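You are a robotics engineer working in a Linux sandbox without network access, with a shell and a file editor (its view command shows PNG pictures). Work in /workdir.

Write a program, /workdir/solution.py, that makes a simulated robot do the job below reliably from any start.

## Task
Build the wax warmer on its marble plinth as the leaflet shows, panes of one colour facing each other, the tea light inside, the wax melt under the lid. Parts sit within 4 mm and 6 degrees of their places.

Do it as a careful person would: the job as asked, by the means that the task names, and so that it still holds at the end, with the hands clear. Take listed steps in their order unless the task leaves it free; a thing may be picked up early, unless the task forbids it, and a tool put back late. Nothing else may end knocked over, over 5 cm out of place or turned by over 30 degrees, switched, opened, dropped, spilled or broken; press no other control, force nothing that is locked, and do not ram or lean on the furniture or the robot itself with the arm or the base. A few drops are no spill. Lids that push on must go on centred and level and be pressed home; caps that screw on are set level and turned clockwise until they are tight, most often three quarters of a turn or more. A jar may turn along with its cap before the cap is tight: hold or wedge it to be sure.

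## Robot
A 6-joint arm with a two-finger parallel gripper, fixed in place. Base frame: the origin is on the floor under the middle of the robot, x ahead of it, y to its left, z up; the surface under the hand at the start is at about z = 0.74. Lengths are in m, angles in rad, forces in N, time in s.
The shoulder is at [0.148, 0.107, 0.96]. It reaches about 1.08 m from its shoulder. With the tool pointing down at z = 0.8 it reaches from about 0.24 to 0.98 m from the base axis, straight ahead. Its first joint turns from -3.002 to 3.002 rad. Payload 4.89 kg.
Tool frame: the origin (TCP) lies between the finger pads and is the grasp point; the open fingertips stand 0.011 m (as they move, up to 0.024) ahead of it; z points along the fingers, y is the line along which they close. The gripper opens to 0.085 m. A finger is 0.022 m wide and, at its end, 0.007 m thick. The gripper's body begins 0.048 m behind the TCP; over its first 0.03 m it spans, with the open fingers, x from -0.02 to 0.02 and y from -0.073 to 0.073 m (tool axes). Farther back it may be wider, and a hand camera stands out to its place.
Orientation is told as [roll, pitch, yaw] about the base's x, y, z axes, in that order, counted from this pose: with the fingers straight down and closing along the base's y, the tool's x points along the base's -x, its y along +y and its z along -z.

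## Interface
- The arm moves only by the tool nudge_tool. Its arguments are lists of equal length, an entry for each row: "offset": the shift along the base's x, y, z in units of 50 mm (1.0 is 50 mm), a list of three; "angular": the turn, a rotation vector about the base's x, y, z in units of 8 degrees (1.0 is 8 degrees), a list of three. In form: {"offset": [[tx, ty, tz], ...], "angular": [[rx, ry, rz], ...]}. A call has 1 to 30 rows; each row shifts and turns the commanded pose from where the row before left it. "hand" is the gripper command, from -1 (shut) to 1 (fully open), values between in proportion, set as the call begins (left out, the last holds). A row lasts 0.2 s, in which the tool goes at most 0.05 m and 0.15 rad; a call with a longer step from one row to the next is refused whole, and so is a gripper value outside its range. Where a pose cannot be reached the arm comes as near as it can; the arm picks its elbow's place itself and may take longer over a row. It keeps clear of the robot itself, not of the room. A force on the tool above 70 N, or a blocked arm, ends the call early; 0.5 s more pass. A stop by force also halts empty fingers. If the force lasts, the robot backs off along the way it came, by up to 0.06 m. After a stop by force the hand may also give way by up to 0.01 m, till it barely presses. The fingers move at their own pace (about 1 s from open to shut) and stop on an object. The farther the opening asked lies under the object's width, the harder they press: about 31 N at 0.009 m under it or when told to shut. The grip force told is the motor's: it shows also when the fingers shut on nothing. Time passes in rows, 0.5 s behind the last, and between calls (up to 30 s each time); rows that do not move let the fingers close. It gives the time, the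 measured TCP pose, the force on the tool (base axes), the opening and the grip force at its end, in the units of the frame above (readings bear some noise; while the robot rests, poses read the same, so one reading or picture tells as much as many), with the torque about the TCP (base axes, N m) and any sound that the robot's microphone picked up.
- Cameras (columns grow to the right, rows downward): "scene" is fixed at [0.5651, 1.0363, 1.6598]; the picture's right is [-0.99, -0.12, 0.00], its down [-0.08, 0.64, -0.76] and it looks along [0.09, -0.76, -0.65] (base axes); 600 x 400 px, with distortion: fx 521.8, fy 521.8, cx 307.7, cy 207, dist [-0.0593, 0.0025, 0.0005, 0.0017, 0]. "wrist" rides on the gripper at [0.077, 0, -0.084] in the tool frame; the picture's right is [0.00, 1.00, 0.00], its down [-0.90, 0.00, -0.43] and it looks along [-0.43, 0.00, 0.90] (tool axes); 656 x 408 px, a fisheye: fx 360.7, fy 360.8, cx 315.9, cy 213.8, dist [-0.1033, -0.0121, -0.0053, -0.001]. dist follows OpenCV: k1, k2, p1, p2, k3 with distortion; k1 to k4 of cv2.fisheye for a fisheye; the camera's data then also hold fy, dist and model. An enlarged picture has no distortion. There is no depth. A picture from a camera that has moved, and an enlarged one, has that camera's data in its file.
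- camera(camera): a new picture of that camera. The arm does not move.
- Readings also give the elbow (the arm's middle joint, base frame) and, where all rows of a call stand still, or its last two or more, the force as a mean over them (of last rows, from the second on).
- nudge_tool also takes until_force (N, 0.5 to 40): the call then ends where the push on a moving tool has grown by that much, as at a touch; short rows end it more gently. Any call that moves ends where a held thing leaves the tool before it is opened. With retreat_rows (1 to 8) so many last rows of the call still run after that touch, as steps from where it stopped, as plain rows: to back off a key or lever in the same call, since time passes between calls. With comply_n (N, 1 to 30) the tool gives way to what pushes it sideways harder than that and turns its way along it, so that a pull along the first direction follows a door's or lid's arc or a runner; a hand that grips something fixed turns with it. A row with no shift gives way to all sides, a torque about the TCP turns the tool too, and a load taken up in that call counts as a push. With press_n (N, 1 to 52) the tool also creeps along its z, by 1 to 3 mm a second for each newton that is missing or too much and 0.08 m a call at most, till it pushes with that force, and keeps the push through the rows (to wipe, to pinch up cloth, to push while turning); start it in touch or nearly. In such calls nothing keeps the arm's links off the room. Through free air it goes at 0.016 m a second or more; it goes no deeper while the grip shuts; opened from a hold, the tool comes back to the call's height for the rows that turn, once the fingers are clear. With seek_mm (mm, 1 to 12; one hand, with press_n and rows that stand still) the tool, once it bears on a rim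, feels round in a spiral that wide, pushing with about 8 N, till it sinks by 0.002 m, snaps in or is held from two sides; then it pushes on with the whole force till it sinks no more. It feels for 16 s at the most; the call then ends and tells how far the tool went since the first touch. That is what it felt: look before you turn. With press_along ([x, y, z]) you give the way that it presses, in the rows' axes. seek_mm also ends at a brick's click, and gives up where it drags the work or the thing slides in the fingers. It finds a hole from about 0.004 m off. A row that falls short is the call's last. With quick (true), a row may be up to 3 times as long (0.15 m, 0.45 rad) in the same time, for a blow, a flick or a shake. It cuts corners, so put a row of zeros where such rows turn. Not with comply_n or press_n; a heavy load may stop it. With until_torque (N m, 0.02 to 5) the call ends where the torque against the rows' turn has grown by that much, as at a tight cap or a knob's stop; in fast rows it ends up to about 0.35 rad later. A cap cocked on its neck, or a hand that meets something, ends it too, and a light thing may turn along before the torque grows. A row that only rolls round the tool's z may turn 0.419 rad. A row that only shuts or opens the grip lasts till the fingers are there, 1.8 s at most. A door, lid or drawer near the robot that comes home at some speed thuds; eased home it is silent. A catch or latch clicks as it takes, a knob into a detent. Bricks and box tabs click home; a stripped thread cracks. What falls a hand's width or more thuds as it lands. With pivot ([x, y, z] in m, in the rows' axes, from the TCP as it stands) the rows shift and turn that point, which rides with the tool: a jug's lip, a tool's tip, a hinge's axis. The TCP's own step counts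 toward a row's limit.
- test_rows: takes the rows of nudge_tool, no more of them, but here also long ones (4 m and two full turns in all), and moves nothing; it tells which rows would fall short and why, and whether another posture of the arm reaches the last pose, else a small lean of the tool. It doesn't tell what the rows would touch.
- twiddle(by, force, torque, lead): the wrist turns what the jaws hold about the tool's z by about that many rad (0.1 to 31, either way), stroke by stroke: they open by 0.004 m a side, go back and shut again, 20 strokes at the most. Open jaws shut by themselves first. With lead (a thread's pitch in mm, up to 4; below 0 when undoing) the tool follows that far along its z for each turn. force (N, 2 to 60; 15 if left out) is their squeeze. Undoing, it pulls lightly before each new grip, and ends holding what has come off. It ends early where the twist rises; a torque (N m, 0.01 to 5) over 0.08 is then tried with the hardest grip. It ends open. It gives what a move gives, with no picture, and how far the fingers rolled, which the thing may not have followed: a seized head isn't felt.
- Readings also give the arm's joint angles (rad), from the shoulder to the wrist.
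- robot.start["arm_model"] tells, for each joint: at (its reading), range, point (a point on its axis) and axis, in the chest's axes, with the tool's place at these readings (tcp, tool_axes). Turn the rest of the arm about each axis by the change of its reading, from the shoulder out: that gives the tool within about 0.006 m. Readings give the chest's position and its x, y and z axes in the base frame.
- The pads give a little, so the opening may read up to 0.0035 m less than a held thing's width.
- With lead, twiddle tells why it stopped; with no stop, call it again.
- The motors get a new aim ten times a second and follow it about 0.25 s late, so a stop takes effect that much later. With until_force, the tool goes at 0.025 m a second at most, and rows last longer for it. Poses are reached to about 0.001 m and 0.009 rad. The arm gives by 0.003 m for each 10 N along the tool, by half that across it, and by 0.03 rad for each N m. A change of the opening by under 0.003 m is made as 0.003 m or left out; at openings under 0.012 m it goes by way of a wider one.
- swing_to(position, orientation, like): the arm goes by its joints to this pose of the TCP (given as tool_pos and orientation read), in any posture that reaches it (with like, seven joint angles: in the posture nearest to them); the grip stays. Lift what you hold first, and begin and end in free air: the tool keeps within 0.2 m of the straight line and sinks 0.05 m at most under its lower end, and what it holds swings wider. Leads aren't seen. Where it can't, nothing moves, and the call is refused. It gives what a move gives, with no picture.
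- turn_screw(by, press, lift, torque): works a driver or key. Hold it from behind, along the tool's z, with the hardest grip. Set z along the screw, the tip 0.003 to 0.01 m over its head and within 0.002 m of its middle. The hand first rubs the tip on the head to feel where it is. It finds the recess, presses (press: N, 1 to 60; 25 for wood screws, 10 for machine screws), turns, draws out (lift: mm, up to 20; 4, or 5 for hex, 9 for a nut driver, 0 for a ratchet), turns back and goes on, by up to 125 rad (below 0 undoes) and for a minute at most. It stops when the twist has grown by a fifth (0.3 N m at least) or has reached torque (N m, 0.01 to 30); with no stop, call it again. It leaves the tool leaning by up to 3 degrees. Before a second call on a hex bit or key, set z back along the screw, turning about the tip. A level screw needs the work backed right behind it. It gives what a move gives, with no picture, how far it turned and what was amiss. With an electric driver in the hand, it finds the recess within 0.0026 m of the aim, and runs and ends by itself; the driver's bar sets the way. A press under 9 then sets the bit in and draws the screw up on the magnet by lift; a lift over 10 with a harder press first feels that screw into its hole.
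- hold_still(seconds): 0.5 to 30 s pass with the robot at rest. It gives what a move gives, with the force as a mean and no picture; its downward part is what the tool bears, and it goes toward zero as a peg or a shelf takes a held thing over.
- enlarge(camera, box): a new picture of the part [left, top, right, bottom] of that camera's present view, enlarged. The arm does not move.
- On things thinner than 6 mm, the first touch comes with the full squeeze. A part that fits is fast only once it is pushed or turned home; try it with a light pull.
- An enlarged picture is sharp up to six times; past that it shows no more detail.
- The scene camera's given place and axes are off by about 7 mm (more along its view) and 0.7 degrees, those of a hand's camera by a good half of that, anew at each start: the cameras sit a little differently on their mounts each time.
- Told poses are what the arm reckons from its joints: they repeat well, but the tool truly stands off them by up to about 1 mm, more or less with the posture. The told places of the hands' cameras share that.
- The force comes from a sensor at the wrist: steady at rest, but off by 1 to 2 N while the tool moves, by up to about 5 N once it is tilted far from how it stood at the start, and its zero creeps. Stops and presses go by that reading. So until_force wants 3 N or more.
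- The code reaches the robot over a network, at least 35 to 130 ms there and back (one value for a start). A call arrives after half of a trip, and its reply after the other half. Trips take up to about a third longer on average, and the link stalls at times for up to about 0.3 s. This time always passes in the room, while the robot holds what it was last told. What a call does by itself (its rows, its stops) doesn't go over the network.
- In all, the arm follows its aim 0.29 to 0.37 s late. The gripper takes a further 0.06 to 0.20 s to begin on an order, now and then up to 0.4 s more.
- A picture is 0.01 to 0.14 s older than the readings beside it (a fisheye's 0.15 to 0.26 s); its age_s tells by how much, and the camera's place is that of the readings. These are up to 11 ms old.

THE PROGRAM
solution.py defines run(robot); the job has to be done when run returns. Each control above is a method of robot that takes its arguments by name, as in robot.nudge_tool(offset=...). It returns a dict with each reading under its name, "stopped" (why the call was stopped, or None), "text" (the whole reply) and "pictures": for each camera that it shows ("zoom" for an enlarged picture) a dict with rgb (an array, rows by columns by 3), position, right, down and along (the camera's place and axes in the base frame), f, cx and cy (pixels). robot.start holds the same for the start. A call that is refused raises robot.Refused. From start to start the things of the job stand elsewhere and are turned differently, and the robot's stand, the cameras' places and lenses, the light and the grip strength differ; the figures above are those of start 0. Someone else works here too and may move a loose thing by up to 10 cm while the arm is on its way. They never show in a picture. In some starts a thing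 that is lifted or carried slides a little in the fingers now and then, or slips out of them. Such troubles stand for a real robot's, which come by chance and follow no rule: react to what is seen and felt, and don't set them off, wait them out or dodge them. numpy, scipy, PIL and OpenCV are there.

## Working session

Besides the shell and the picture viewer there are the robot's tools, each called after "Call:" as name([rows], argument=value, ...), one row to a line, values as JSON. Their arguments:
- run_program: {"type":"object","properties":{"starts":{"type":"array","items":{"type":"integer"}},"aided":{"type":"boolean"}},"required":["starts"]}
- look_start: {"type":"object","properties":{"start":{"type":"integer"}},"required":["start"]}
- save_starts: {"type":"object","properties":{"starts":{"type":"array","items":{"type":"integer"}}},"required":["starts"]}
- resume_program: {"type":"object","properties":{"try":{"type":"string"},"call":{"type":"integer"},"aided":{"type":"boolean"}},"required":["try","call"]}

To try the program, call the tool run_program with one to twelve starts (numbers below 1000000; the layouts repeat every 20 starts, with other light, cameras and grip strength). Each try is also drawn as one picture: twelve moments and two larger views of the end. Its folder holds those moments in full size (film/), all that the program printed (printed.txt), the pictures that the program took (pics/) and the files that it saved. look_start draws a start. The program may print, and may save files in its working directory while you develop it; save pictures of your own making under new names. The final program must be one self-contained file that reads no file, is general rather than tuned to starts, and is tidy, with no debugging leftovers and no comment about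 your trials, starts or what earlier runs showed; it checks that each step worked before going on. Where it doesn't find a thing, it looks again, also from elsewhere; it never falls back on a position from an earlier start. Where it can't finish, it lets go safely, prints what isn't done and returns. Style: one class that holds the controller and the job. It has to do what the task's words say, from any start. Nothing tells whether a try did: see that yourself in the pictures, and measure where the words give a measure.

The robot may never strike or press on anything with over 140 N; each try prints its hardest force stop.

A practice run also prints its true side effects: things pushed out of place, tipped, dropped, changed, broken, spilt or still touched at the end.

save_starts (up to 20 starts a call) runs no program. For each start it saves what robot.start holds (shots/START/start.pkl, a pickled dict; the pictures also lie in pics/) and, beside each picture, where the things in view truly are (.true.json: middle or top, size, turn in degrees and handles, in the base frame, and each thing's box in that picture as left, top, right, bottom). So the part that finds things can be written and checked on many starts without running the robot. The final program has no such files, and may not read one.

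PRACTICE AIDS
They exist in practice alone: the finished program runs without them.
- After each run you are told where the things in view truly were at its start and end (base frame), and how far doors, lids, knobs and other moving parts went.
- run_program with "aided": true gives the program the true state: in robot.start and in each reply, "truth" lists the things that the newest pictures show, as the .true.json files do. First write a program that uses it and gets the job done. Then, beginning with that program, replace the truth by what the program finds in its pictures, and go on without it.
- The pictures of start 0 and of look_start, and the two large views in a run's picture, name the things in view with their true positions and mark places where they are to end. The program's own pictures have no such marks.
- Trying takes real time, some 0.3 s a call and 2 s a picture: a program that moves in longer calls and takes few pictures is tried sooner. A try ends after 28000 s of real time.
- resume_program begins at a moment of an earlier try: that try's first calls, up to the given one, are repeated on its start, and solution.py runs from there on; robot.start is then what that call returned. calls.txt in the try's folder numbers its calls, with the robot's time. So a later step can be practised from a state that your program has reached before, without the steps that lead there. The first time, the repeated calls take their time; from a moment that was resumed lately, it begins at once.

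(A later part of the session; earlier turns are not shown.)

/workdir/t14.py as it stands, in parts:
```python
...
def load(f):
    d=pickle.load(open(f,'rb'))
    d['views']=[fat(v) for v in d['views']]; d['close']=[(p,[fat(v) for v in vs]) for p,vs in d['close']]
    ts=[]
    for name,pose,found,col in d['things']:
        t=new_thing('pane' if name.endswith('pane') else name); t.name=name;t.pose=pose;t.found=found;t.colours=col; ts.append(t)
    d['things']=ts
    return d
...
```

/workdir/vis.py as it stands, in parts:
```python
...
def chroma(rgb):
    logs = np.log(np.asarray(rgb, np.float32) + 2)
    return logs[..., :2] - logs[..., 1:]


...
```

View /workdir/m.png

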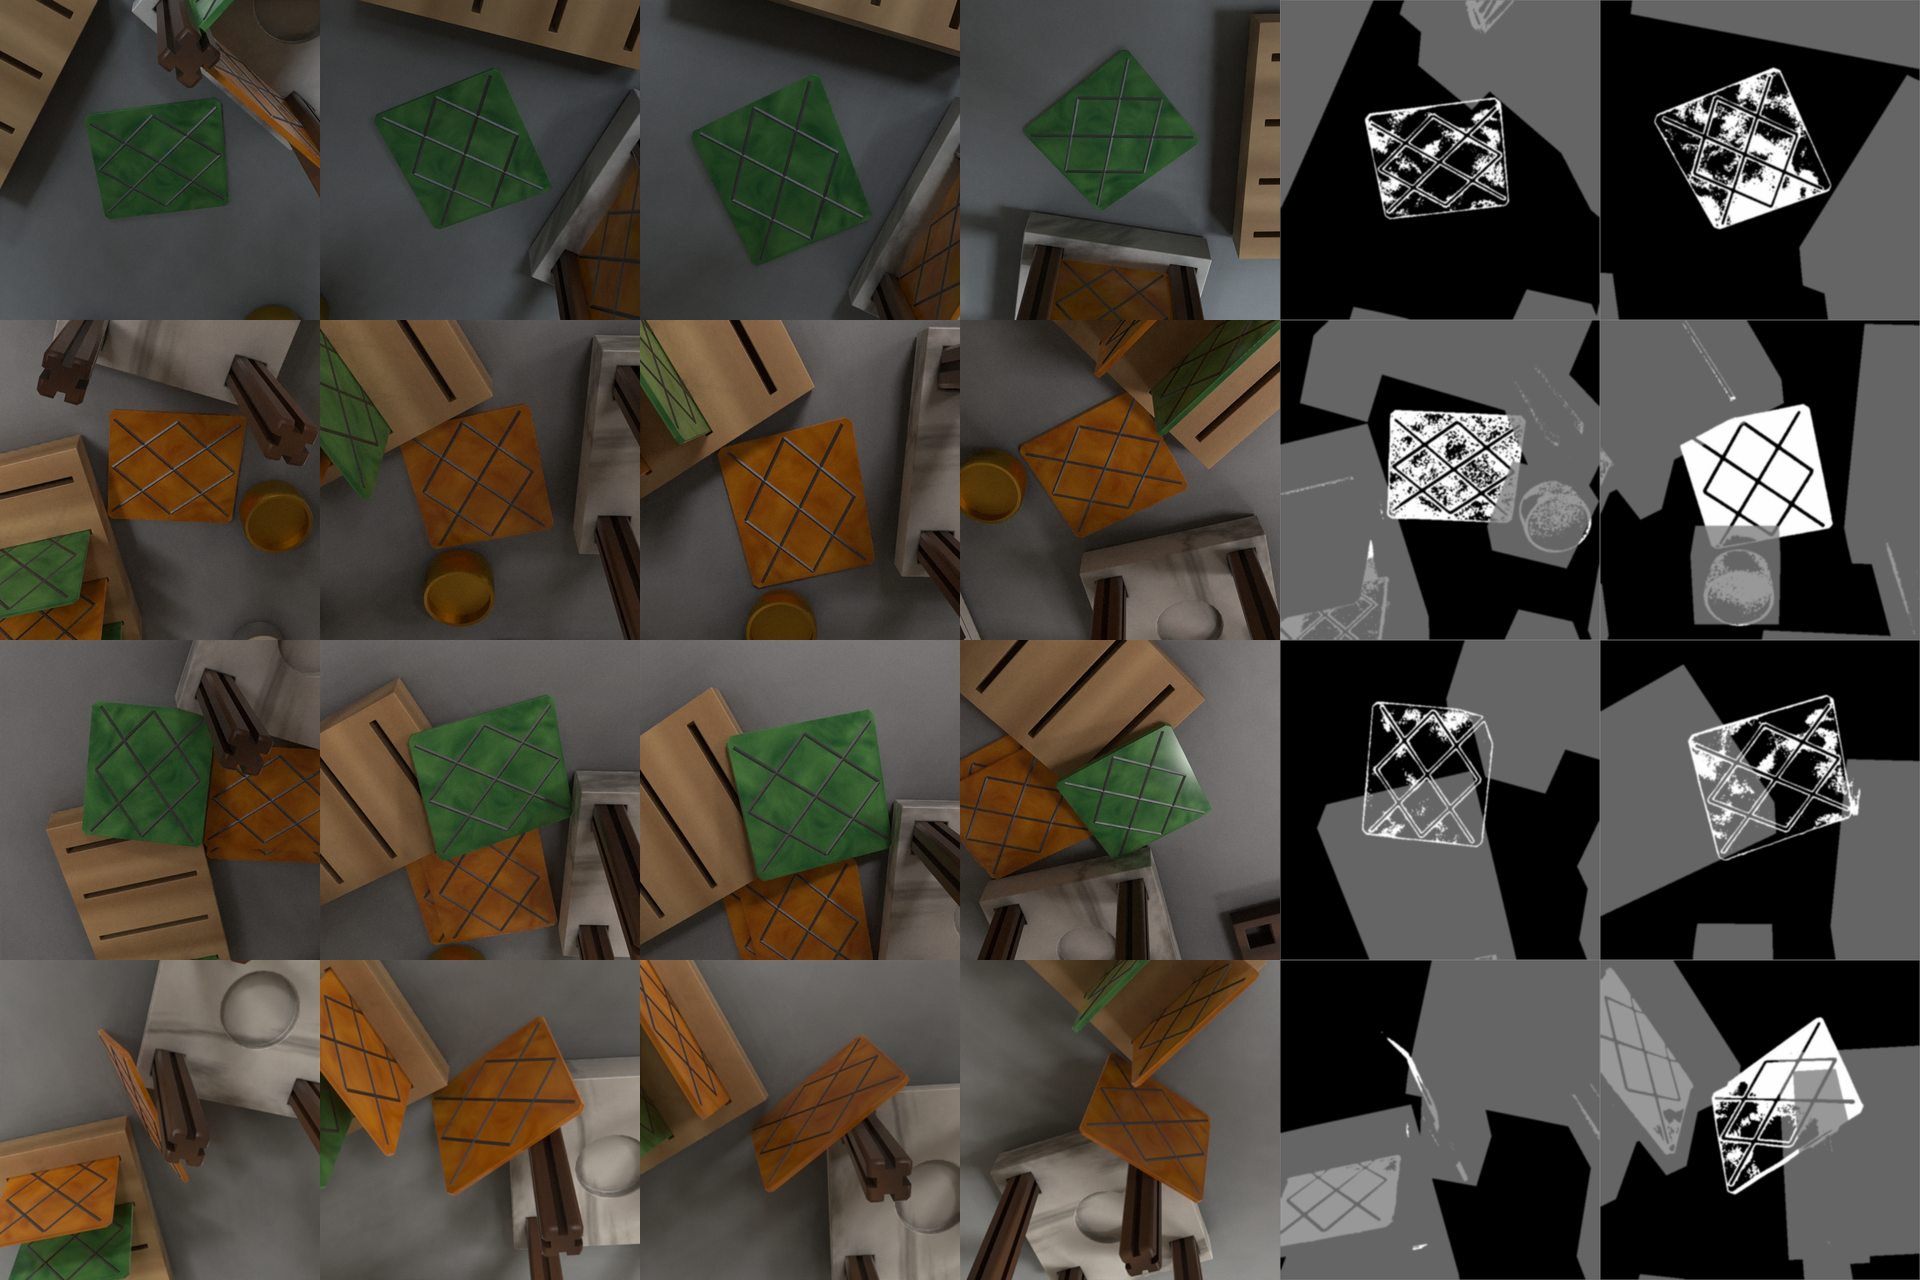

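```bash
cd /workdir && cat > t22.py <<'E'
from t14 import *
import glob
np.set_printoptions(precision=2,suppress=True,linewidth=200)
for r in sorted(glob.glob('runs/018*')+glob.glob('runs/016*')):
    fs=sorted(glob.glob(r+'/search*.pkl'))
    if not fs: continue
    d=pickle.load(open(fs[0],'rb')); out=[]
    ds=[pickle.load(open(f,'rb')) for f in fs[:6]]
    C=[]
    for d in ds:
        for p,vs in d['close'][:1]:
            for v in vs:
                rgb=cv2.blur(v.rgb,(3,3)); c=(chroma(rgb)-d['grey']); 
                for name,m in (('g',(c[...,0]<-0.15)&(c[...,1]>0.2)),('o',(c[...,0]>0.45)&(c[...,1]>0.75))):
                    m=cv2.erode(m.astype(np.uint8),np.ones((9,9)))>0
                    if m.sum()>3000: C.append((name,np.r_[np.percentile(c[m][:,0],[5,50,95]),np.percentile(c[m][:,1],[5,50,95])]))
    for n in 'go':
        a=np.array([x for k,x in C if k==n])
        if len(a): print(r[5:],n,len(a),a[:,[0,3]].min(0),np.median(a[:,[1,4]],0),a[:,[2,5]].max(0))
E
python t22.py | sort -k2,2
```

```text
016_start20 g 2 [-0.64  0.45] [-0.55  0.63] [-0.21  0.68]
016_start29 g 8 [-0.56  0.51] [-0.35  0.71] [-0.2   1.09]
016_start30 g 2 [-0.57  0.52] [-0.42  0.68] [-0.25  0.87]
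018_start20 g 8 [-0.66  0.53] [-0.49  0.67] [-0.22  1.01]
018_start21 g 19 [-0.74  0.32] [-0.5   0.67] [-0.2   1.05]
018_start22 g 20 [-0.72  0.37] [-0.53  0.66] [-0.19  1.26]
018_start23 g 13 [-0.61  0.46] [-0.38  0.64] [-0.19  0.88]
018_start25 g 12 [-0.6   0.47] [-0.43  0.67] [-0.26  0.85]
018_start26 g 16 [-0.63  0.28] [-0.4   0.66] [-0.19  1.05]
018_start27 g 16 [-0.56  0.39] [-0.45  0.63] [-0.17  0.82]
016_start20 o 9 [0.48 0.81] [0.55 1.79] [0.85 3.19]
016_start25 o 6 [0.49 0.83] [0.7  2.43] [0.97 3.08]
016_start29 o 10 [0.47 0.85] [0.55 1.88] [0.66 2.36]
016_start33 o 5 [0.49 1.01] [0.57 1.44] [0.67 1.87]
016_start35 o 1 [0.48 0.99] [0.55 1.32] [0.63 1.7 ]
018_start20 o 6 [0.47 0.89] [0.54 1.46] [0.65 3.1 ]
018_start21 o 4 [0.48 0.85] [0.57 1.2 ] [0.68 2.32]
018_start22 o 12 [0.47 0.84] [0.54 1.35] [0.72 2.34]
018_start23 o 24 [0.49 0.98] [0.57 1.71] [0.69 2.4 ]
018_start24 o 24 [0.48 0.93] [0.57 1.7 ] [0.68 2.3 ]
018_start25 o 24 [0.48 0.8 ] [0.55 1.21] [0.69 2.32]
018_start26 o 10 [0.47 0.83] [0.55 1.33] [0.69 3.25]
018_start27 o 24 [0.48 0.95] [0.56 1.6 ] [0.7 2.3]
```

```bash
cd /workdir && awk '$1>466 && $1<504' runs/018_start20/log.txt | grep -v "fit#" | cut -c1-220; grep -n "" runs/018_start20/calls.txt | sed -n '255,262p' | cut -c1-300; ls runs/018_start20 | grep -v fit | head -20
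```

```text
 466.5   around [ 719. -111.  767.] 4
 466.5 TRUTH green pane {(0.725, -0.101, 0.761): (117, -6.0), (0.714, -0.253, 0.792): (0, -7.0)}
 466.5   look_for green pane ([726.3, -100.7, 760.6, -117.3, 7.0, -4.0], 'tilt 117', None) cpu 11.0
 466.5 approach green pane
 466.5   choose_grip green pane None cpu 0.1
 466.5   choose_grip green pane (0.08, [0.0, 15.7, 76.5, -46.7, 46.7, 80.9], 'pane stand') cpu 1.0
 479.1   set_opening (0.085, 0.0853, 0.0) cpu 0.0
 481.0   travel [723.4, -123.5, 833.9, 1.8, -1.9, 83.4] cpu 0.0
 481.0   spot green pane (True, [730.8, -61.9, 740.4, 62.5, -3.5, -6.1]) cpu 0.0
 481.0 take green pane
 484.0   settle [-0.5, 0.2, 0.4, -0.2, 0.2, 0.0] cpu 0.0
 486.9   feel (False, 'left', [-0.1, -0.6, -0.0], 'F', [-0.8, -0.2, -0.1], [0.03, -0.07, 0.02]) cpu 0.0
 488.8   set_opening (0.068, 0.0799, 30.6) cpu 0.0
 490.6   feel (False, 'left', [0.1, 0.1, 0.6], 'F', [-0.5, -0.3, -0.8], [0.03, -0.03, 0.0]) cpu 0.0
 490.6 put green pane
 494.2   travel [726.3, -157.1, 868.4, -43.5, 48.6, 75.2] cpu 0.1
 494.2   measure_hold (None, [61.9, 1.2, -51.5, 48.1, -47.6, -79.6]) cpu 0.6
 497.9 settle RAISES the arm does not reach the place
 497.9 lower RAISES the arm does not reach the place
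 497.9 put RAISES the arm does not reach the place
 497.9 set_down
 497.9 put green pane
 499.2   travel [725.7, -157.3, 869.6, -44.6, 49.7, 73.9] cpu 0.0
 499.2   measure_hold (None, [61.3, 1.2, -51.4, 48.0, -47.4, -79.8]) cpu 0.6
 502.7 settle RAISES the arm does not reach the place
 502.7 lower RAISES the arm does not reach the place
 502.7 put RAISES the arm does not reach the place
 502.7 set_down RAISES the arm does not reach the place
 502.7 set_down
 502.7 put green pane
255:255 490.6 s nudge_tool
256:256 494.2 s nudge_tool
257:257 494.2 s enlarge
258:258 496.1 s nudge_tool
259:259 497.0 s nudge_tool
260:260 497.9 s nudge_tool
261:261 499.2 s nudge_tool
262:262 499.3 s enlarge
calls.txt
film
film.png
log.txt
pics
printed.txt
search00.pkl
search01.pkl
search02.pkl
solution.py
```

```bash
cd /workdir && awk '$1>247 && $1<300' runs/018_start25/log.txt | grep -v "fit#" | cut -c1-200 | head -50; echo;  awk '$1>590 && $1<665' runs/018_start25/log.txt | cut -c1-200 | head -50
```

```text
 247.9   around [ 765. -207.  780.] 4
 247.9 TRUTH orange pane {(0.737, -0.28, 0.792): (0, 29.0), (0.795, -0.205, 0.782): (18, 9.0)}
 247.9   look_for orange pane ([796.1, -206.3, 782.0, -17.4, -1.2, 8.8], 'tilt 17', None) cpu 8.8
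 247.9 approach orange pane
 247.9   choose_grip orange pane None cpu 0.1
 247.9   choose_grip orange pane (0.08, [-0.0, -14.8, 81.4, 22.0, -22.0, 88.0], 'pane stand') cpu 0.8
 258.1   set_opening (0.085, 0.0848, 0.0) cpu 0.0
 260.3   travel [796.1, -216.9, 864.8, 9.1, -7.7, 98.3] cpu 0.1
 260.3   spot orange pane (True, [798.0, -219.3, 740.0, -17.4, -1.2, 8.8]) cpu 0.0
 260.3 take orange pane
 264.9   settle [0.4, 0.3, 0.0, 0.1, 0.1, 0.3] cpu 0.0
 267.8   feel (False, 'left', [0.0, -0.2, 0.5], 'F', [0.3, 0.4, 0.4], [-0.1, 0.03, -0.02]) cpu 0.0
 269.7   set_opening (0.068, 0.08, 39.0) cpu 0.0
 271.6   feel (False, 'left', [-0.1, 0.2, 0.8], 'F', [0.1, 1.0, -1.6], [-0.12, -0.01, -0.04]) cpu 0.0
 271.6 put orange pane
 276.4 0.2759, -0.1349, 1.3001] | joints allow a turn about the tool's z of: [4.538, -1.396] | chest position: [-0.0001, 0.0, 0.9601] | chest axes: [[1.0, 0.0, 0.0], [0.0, 1.0, 0.0], [0.0, 0.0, 1.0]] 
 276.4 STOP stopped in row 15: the held thing left the tool; the commanded pose is now the measured one [788.8, -243.8, 1123.9, 7.7, -14.0, 55.2]
 276.4 SOUND ['heard: thud']
 276.4 travel RAISES the orange pane has left the fingers
 276.4 put RAISES the orange pane has left the fingers
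 276.4 look_for orange pane
 278.3   set_opening (0.085, 0.0848, 0.0) cpu 0.0
 278.3 find
 278.3 survey
 295.0 search orange pane

 591.1   around [ 749. -263.  796.] 4
 591.1   fit#162 288 [5, 5, 5, 7, 7, 7] d [1.6, -0.5, -0.3, -2.6, -0.1, 0.1] q 0.73 n 334
 591.1   fit#163 288 [5, 5, 5, 7, 7, 7] d [12.2, -7.1, 7.5, -4.6, -10.7, -0.7] q 0.55 n 330
 591.1   fit#164 288 [5, 5, 5, 7, 7, 7] d [6.1, -3.3, 5.3, -1.9, -4.1, -2.1] q 0.42 n 333
 591.1   fit#165 288 [5, 5, 5, 7, 7, 7] d [6.9, 7.2, 6.3, 5.0, -10.6, 1.1] q 0.54 n 330
 591.1   fit#166 288 [5, 5, 5, 7, 7, 7] d [10.4, 6.7, 6.9, 4.5, -10.9, 0.7] q 0.53 n 330
 591.1   fit#167 288 [5, 5, 5, 7, 7, 7] d [1.3, 8.3, 4.6, 6.2, 2.1, -3.9] q 0.32 n 361
 591.1   fit#168 288 [5, 5, 5, 7, 7, 7] d [0.4, 3.3, -1.5, 3.8, 1.0, -0.4] q 0.37 n 398
 591.1   fit#169 288 [5, 5, 5, 7, 7, 7] d [9.1, 4.9, 5.1, 3.4, -10.4, 0.9] q 0.32 n 330
 591.1   fit#170 288 [5, 5, 5, 7, 7, 7] d [3.8, -3.0, -1.3, -6.0, -3.1, -6.6] q 0.30 n 398
 591.1   fit#171 288 [5, 5, 5, 7, 7, 7] d [3.8, 6.2, -0.7, 4.1, -1.2, 0.5] q 0.73 n 334
 591.1   fit#172 288 [5, 5, 5, 7, 7, 7] d [1.8, -3.1, 2.8, -2.3, -1.0, -3.6] q 0.33 n 362
 591.1   fit#173 288 [26.666666666666668, 1.0, 29.333333333333332, 1.4, 1.4, 1.4] d [0.0, -0.0, 0.0, -0.0, -0.0, 0.0] q 0.73 n 334
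 591.1   fit#174 288 [5, 5, 5, 7, 7, 7] d [0.0, -0.0, -0.0, 0.0, -0.0, -0.0] q 0.73 n 334
 591.1   fit#175 288 [2.5, 2.5, 2.5, 3.5, 3.5, 3.5] d [0.0, 0.0, -0.0, 0.0, -0.0, -0.0] q 0.73 n 334
 591.1 TRUTH orange pane {(0.737, -0.278, 0.792): (3, 29.0), (0.774, -0.209, 0.779): (90, 39.0)}
 591.1   look_for orange pane ([737.0, -280.7, 792.0, 0.0, -0.0, 29.1], 'tilt 0', 'pane stand') cpu 11.1
 591.1 approach orange pane
 591.1   choose_grip orange pane (0.003, [0.0, 0.0, 87.4, 0.0, 0.0, 0.0], 'plinth') cpu 0.0
 603.6   set_opening (0.017, 0.0166, 0.0) cpu 0.0
 606.1   travel [736.6, -280.9, 885.7, -0.1, -0.0, 29.1] cpu 0.1
 606.1   fit#176 448 [8, 8, 0, 0, 0, 4] d [0.1, -0.1, 0.0, -0.0, -0.0, -0.0] q 0.93 n 244
 606.1   fit#177 288 [2, 2, 0, 2, 2, 3] d [3.1, 0.2, 0.0, -2.2, -1.9, 0.7] q 0.93 n 80
 606.1   spot orange pane (True, [739.8, -279.1, 748.0, 0.0, 0.0, 29.8]) cpu 0.6
 606.1 take orange pane
 608.3   settle [-0.2, 0.0, 0.5, -0.2, -0.1, -0.3] cpu 0.0
 611.6   feel (False, 'left', [-0.2, 0.0, 0.9], 'F', [-0.1, 1.1, -0.2], [-0.19, 0.0, -0.02]) cpu 0.0
 613.5   set_opening (0, 0.0029, 33.9) cpu 0.0
 616.0   feel (False, 'left', [-0.3, -0.2, 1.4], 'F', [-0.4, 0.9, -1.2], [-0.14, -0.05, -0.04]) cpu 0.0
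 616.0 put orange pane
 618.9   travel [831.0, -183.1, 986.0, 0.1, -0.1, 3.4] cpu 0.1
 618.9   fit#178 288 [8, 1, 22, 1, 1, 1] d [-1.7, -0.7, -0.1, -0.0, 0.0, -0.4] q 0.91 n 110
 618.9   fit#179 288 [12, 1, 22, 1, 20, 1] d [-1.7, -0.7, -0.1, -0.0, 0.0, -0.4] q 0.91 n 110
 618.9   fit#180 288 [2.0, 1.0, 0.0, 1.0, 1.5, 1.0] d [-1.7, -0.7, 0.0, -0.0, -0.1, -0.4] q 0.92 n 111
 618.9   measure_hold (None, [-1.5, -0.7, -88.2, -0.0, -0.1, -0.4]) cpu 0.8
 618.9   fit#181 1554 [4.0, 4.0, 0.0, 0.0, 0.0, 1.5] d [-0.4, -0.4, -0.0, 0.0, -0.0, -0.3] q 0.54 n 584
 624.9   settle [0.8, 0.0, 0.2, 0.1, -0.2, 0.1] cpu 0.0
 626.1   feel (True, 'left', [0.5, 0.1, 10.1], 'F', [0.3, 1.0, 0.5], [-0.17, 0.07, -0.05]) cpu 0.0
 627.1   lower orange pane False cpu 0.0
 628.5   travel [831.6, -182.3, 985.1, 0.1, -0.1, 3.6] cpu 0.1
 628.5   fit#182 288 [8, 1, 22, 1, 1, 1] d [0.2, 0.2, -0.3, 0.0, -0.0, -0.1] q 0.92 n 110
 628.5   fit#183 288 [12, 1, 22, 1, 20, 1] d [0.2, 0.2, -0.3, 0.0, 0.0, -0.1] q 0.92 n 110
 628.5   fit#184 288 [2.0, 1.0, 0.0, 1.0, 1.5, 1.0] d [0.2, 0.2, 0.0, -0.0, -0.5, -0.1] q 0.94 n 111
 628.5   measure_hold (None, [-1.3, -0.6, -88.2, -0.0, -0.6, -0.5]) cpu 0.8
 628.5   fit#185 1554 [4.0, 4.0, 0.0, 0.0, 0.0, 1.5] d [0.1, 0.4, -0.0, 0.0, -0.0, -0.0] q 0.54 n 594
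 634.5   settle [-0.1, 0.4, 0.0, -0.0, 0.1, 0.1] cpu 0.0
 636.0   feel (True, 'left', [-0.5, -0.0, 9.5], 'F', [-0.2, 0.7, 0.7], [-0.16, 0.0, -0.03]) cpu 0.0
 637.1   lower orange pane False cpu 0.0
 638.5   travel [832.5, -182.7, 985.1, 0.1, 0.0, 3.2] cpu 0.1
 638.5   fit#186 288 [8, 1, 22, 1, 1, 1] d [-0.2, -0.1, -0.2, -0.0, 0.3, 0.0] q 0.90 n 111
```

```bash
cd /workdir && cat > solution.py <<'E'
import numpy as np
def run(robot):
    s=robot.start
    print(s['text'][-700:])
    for off in ([0,0,-0.1],[0,0,-0.3],[0,0,-0.45],[0,0,-0.8]):
        print(robot.test_rows(offset=[off],angular=[[0,0,0]])['text'][-400:])
    r=robot.nudge_tool(offset=[[0,0,-0.2]]*2,angular=[[0,0,0]]*2); print(r['text'][:900])
E
```

```text
(no output)
```

Call:
resume_program(try="018_start20", call=256)

```text
start 20: the program ran to its end; ended at 495 s after 5 calls; force stops 0; side effects: ww pane1 is still touched; picture: runs/019_start20/film.png
truly, at the start (base frame, m): marble plinth middle [0.599, -0.003, 0.754], turned -107.0 degrees; grooved post middle [0.799, 0.057, 0.81], turned -96.0 degrees; grooved post middle [0.794, 0.009, 0.81], turned -96.0 degrees; grooved post middle [0.847, 0.052, 0.81], turned -96.0 degrees; grooved post middle [0.842, 0.004, 0.81], turned -96.0 degrees; orange pane middle [0.727, -0.133, 0.792], turned -6.0 degrees; green pane middle [0.723, -0.173, 0.792], turned -6.0 degrees; orange pane middle [0.718, -0.213, 0.792], turned -6.0 degrees; green pane middle [0.714, -0.253, 0.792], turned -6.0 degrees; top frame middle [0.796, 0.243, 0.747], turned 0.0 degrees; candle cup middle [0.841, -0.182, 0.751], turned -55.0 degrees; cream tea light middle [0.608, -0.326, 0.747], turned -103.0 degrees; melting dish middle [0.772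, -0.363, 0.753], turned 82.0 degrees; wax melt middle [0.845, -0.475, 0.749], turned -151.0 degrees; pierced lid middle [0.772, 0.398, 0.759], turned 169.0 degrees; pane stand middle [0.72, -0.193, 0.753], turned -6.0 degrees
truly, at the end (base frame, m): marble plinth middle [0.599, -0.003, 0.754], turned -107.0 degrees; grooved post middle [0.569, 0.054, 0.81], turned 163.0 degrees; grooved post middle [0.542, -0.033, 0.81], turned -107.0 degrees; grooved post middle [0.656, 0.028, 0.81], turned -106.0 degrees; grooved post middle [0.63, -0.06, 0.81], turned -106.0 degrees; orange pane middle [0.585, -0.047, 0.812], turned -17.0 degrees; green pane middle [0.723, -0.172, 0.814], turned -6.0 degrees; orange pane middle [0.613, 0.04, 0.812], turned -17.0 degrees; green pane middle [0.714, -0.253, 0.792], turned -7.0 degrees; top frame middle [0.796, 0.243, 0.747], turned 0.0 degrees; candle cup middle [0.841, -0.182, 0.751], turned -55.0 degrees; cream tea light middle [0.608, -0.326, 0.747], turned -103.0 degrees; melting dish middle [0.772, -0.363, 0.753], turned 82.0 degrees; wax melt middle [0.845, -0.475, 0.749], turned -151.0 degrees; pierced lid middle [0.772, 0.398, 0.759], turned 169.0 degrees; pane stand middle [0.721, -0.193, 0.753], turned -6.0 degrees
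time: 494.2
tool_pos: [0.726, -0.157, 0.8686]
orientation: [0.0, 1.047, 1.459]
wrist_force: [-1.1, 1.0, -2.2]
mean force: [-1.02, 0.8, -1.87]
moment: [-0.25, 0.01, 0.2]
opening: 0.0799
grip_force: 31.0
joint angles: [-0.12, 0.778, 0.0, 1.569, 2.365, 2.618, -1.59]
elbow: [0.3568, -0.029, 1.2631]
joints allow a turn about the tool's z of: [2.094, 0.0]
chest position: [0.0, -0.0, 0.9602]
chest axes: [[1.0, 0.0, 0.0], [0.0, 1.0, 0.0], [0.0, 0.0, 1.0]]
every row is in reach
every row is in reach
every row is in reach
every row is in reach
time: 495.5
tool_pos: [0.726, -0.157, 0.8478]
orientation: [0.0, 1.047, 1.459]
wrist_force: [-1.1, 1.4, -2.1]
moment: [-0.26, 0.01, 0.21]
opening: 0.0799
grip_force: 30.4
joint angles: [-0.12, 0.813, 0.0, 1.571, 2.402, 2.618, -1.59]
elbow: [0.3671, -0.0299, 1.2522]
joints allow a turn about the tool's z of: [2.094, 0.0]
chest position: [0.0001, -0.0, 0.9602]
chest axes: [[1.0, 0.0, -0.0001], [0.0, 1.0, 0.0], [0.0001, 0.0, 1.0]]
```

```bash
cd /workdir && python - <<'E'
import pickle,glob
for f in sorted(glob.glob('shots/*/start.pkl'))[:3]:
    s=pickle.load(open(f,'rb')); m=s['arm_model']
    print([j['range'] for j in (m['joints'] if isinstance(m,dict) and 'joints' in m else m)] if not isinstance(m,dict) or 'joints' in m else m)
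E
```

```text
{'at': [-0.68941, -0.28833, 0.0, 2.17887, 1.89072, 1.57097, -0.68871], 'range': [[-2.96706, 2.96706], [-1.65806, 1.95477], [0.0, 0.0], [0.03491, 2.86234], [-1.15192, 4.76475], [-2.96706, 2.96706], [-3.05433, 3.05433]], 'point': [[0.06, 0.0, 0.0], [0.1478, 0.1065, 0.0], [0.1478, 0.1065, 0.0], [-0.0288, 0.0822, 0.4075], [0.2584, -0.1544, 0.2842], [0.3392, -0.0564, 0.2842], [0.4163, -0.12, 0.1842]], 'axis': [[0.0, 0.0, 1.0], [0.636, 0.7717, 0.0], [0.0, 0.0, 0.0], [0.636, 0.7717, 0.0], [-0.636, -0.7717, 0.0], [-0.7717, 0.636, -0.0001], [-0.0001, -0.0002, -1.0]], 'slides': [False, False, False, False, False, False, False], 'tcp': [0.4163, -0.1201, 0.0422], 'tool_axes': [[-1.0, 0.0006, 0.0001], [0.0006, 1.0, -0.0002], [-0.0001, -0.0002, -1.0]]}
{'at': [-0.66375, 0.10071, 0.0, 1.86087, 1.9621, 1.57149, -0.66323], 'range': [[-2.96706, 2.96706], [-1.65806, 1.95477], [0.0, 0.0], [0.03491, 2.86234], [-1.15192, 4.76475], [-2.96706, 2.96706], [-3.05433, 3.05433]], 'point': [[0.06, 0.0, 0.0], [0.145, 0.1087, 0.0], [0.145, 0.1087, 0.0], [0.098, -0.0208, 0.4228], [0.3835, -0.2441, 0.2736], [0.4617, -0.1441, 0.2736], [0.5405, -0.2058, 0.1736]], 'axis': [[0.0, 0.0, 1.0], [0.6161, 0.7877, 0.0], [0.0, 0.0, 0.0], [0.6161, 0.7877, 0.0], [-0.6161, -0.7877, 0.0], [-0.7877, 0.6161, -0.0006], [0.0, -0.0009, -1.0]], 'slides': [False, False, False, False, False, False, False], 'tcp': [0.5405, -0.2059, 0.0316], 'tool_axes': [[-1.0, 0.0005, 0.0], [0.0005, 1.0, -0.0009], [0.0, -0.0009, -1.0]]}
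{'at': [-0.16249, 0.01187, 0.0, 1.83102, 1.84272, 1.57062, -0.16249], 'range': [[-2.96706, 2.96706], [-1.65806, 1.95477], [0.0, 0.0], [0.03491, 2.86234], [-1.15192, 4.76475], [-2.96706, 2.96706], [-3.05433, 3.05433]], 'point': [[0.06, 0.0, 0.0], [0.0823, 0.1362, 0.0], [0.0823, 0.1362, 0.0], [0.0661, 0.0061, 0.425], [0.4387, -0.055, 0.3196], [0.4592, 0.0704, 0.3196], [0.5579, 0.0542, 0.2196]], 'axis': [[0.0, 0.0, 1.0], [0.1617, 0.9868, 0.0], [0.0, 0.0, 0.0], [0.1617, 0.9868, 0.0], [-0.1617, -0.9868, 0.0], [-0.9868, 0.1617, 0.0003], [-0.0002, 0.0002, -1.0]], 'slides': [False, False, False, False, False, False, False], 'tcp': [0.5579, 0.0542, 0.0775], 'tool_axes': [[-1.0, -0.0001, 0.0002], [-0.0001, 1.0, 0.0002], [-0.0002, 0.0002, -1.0]]}
```

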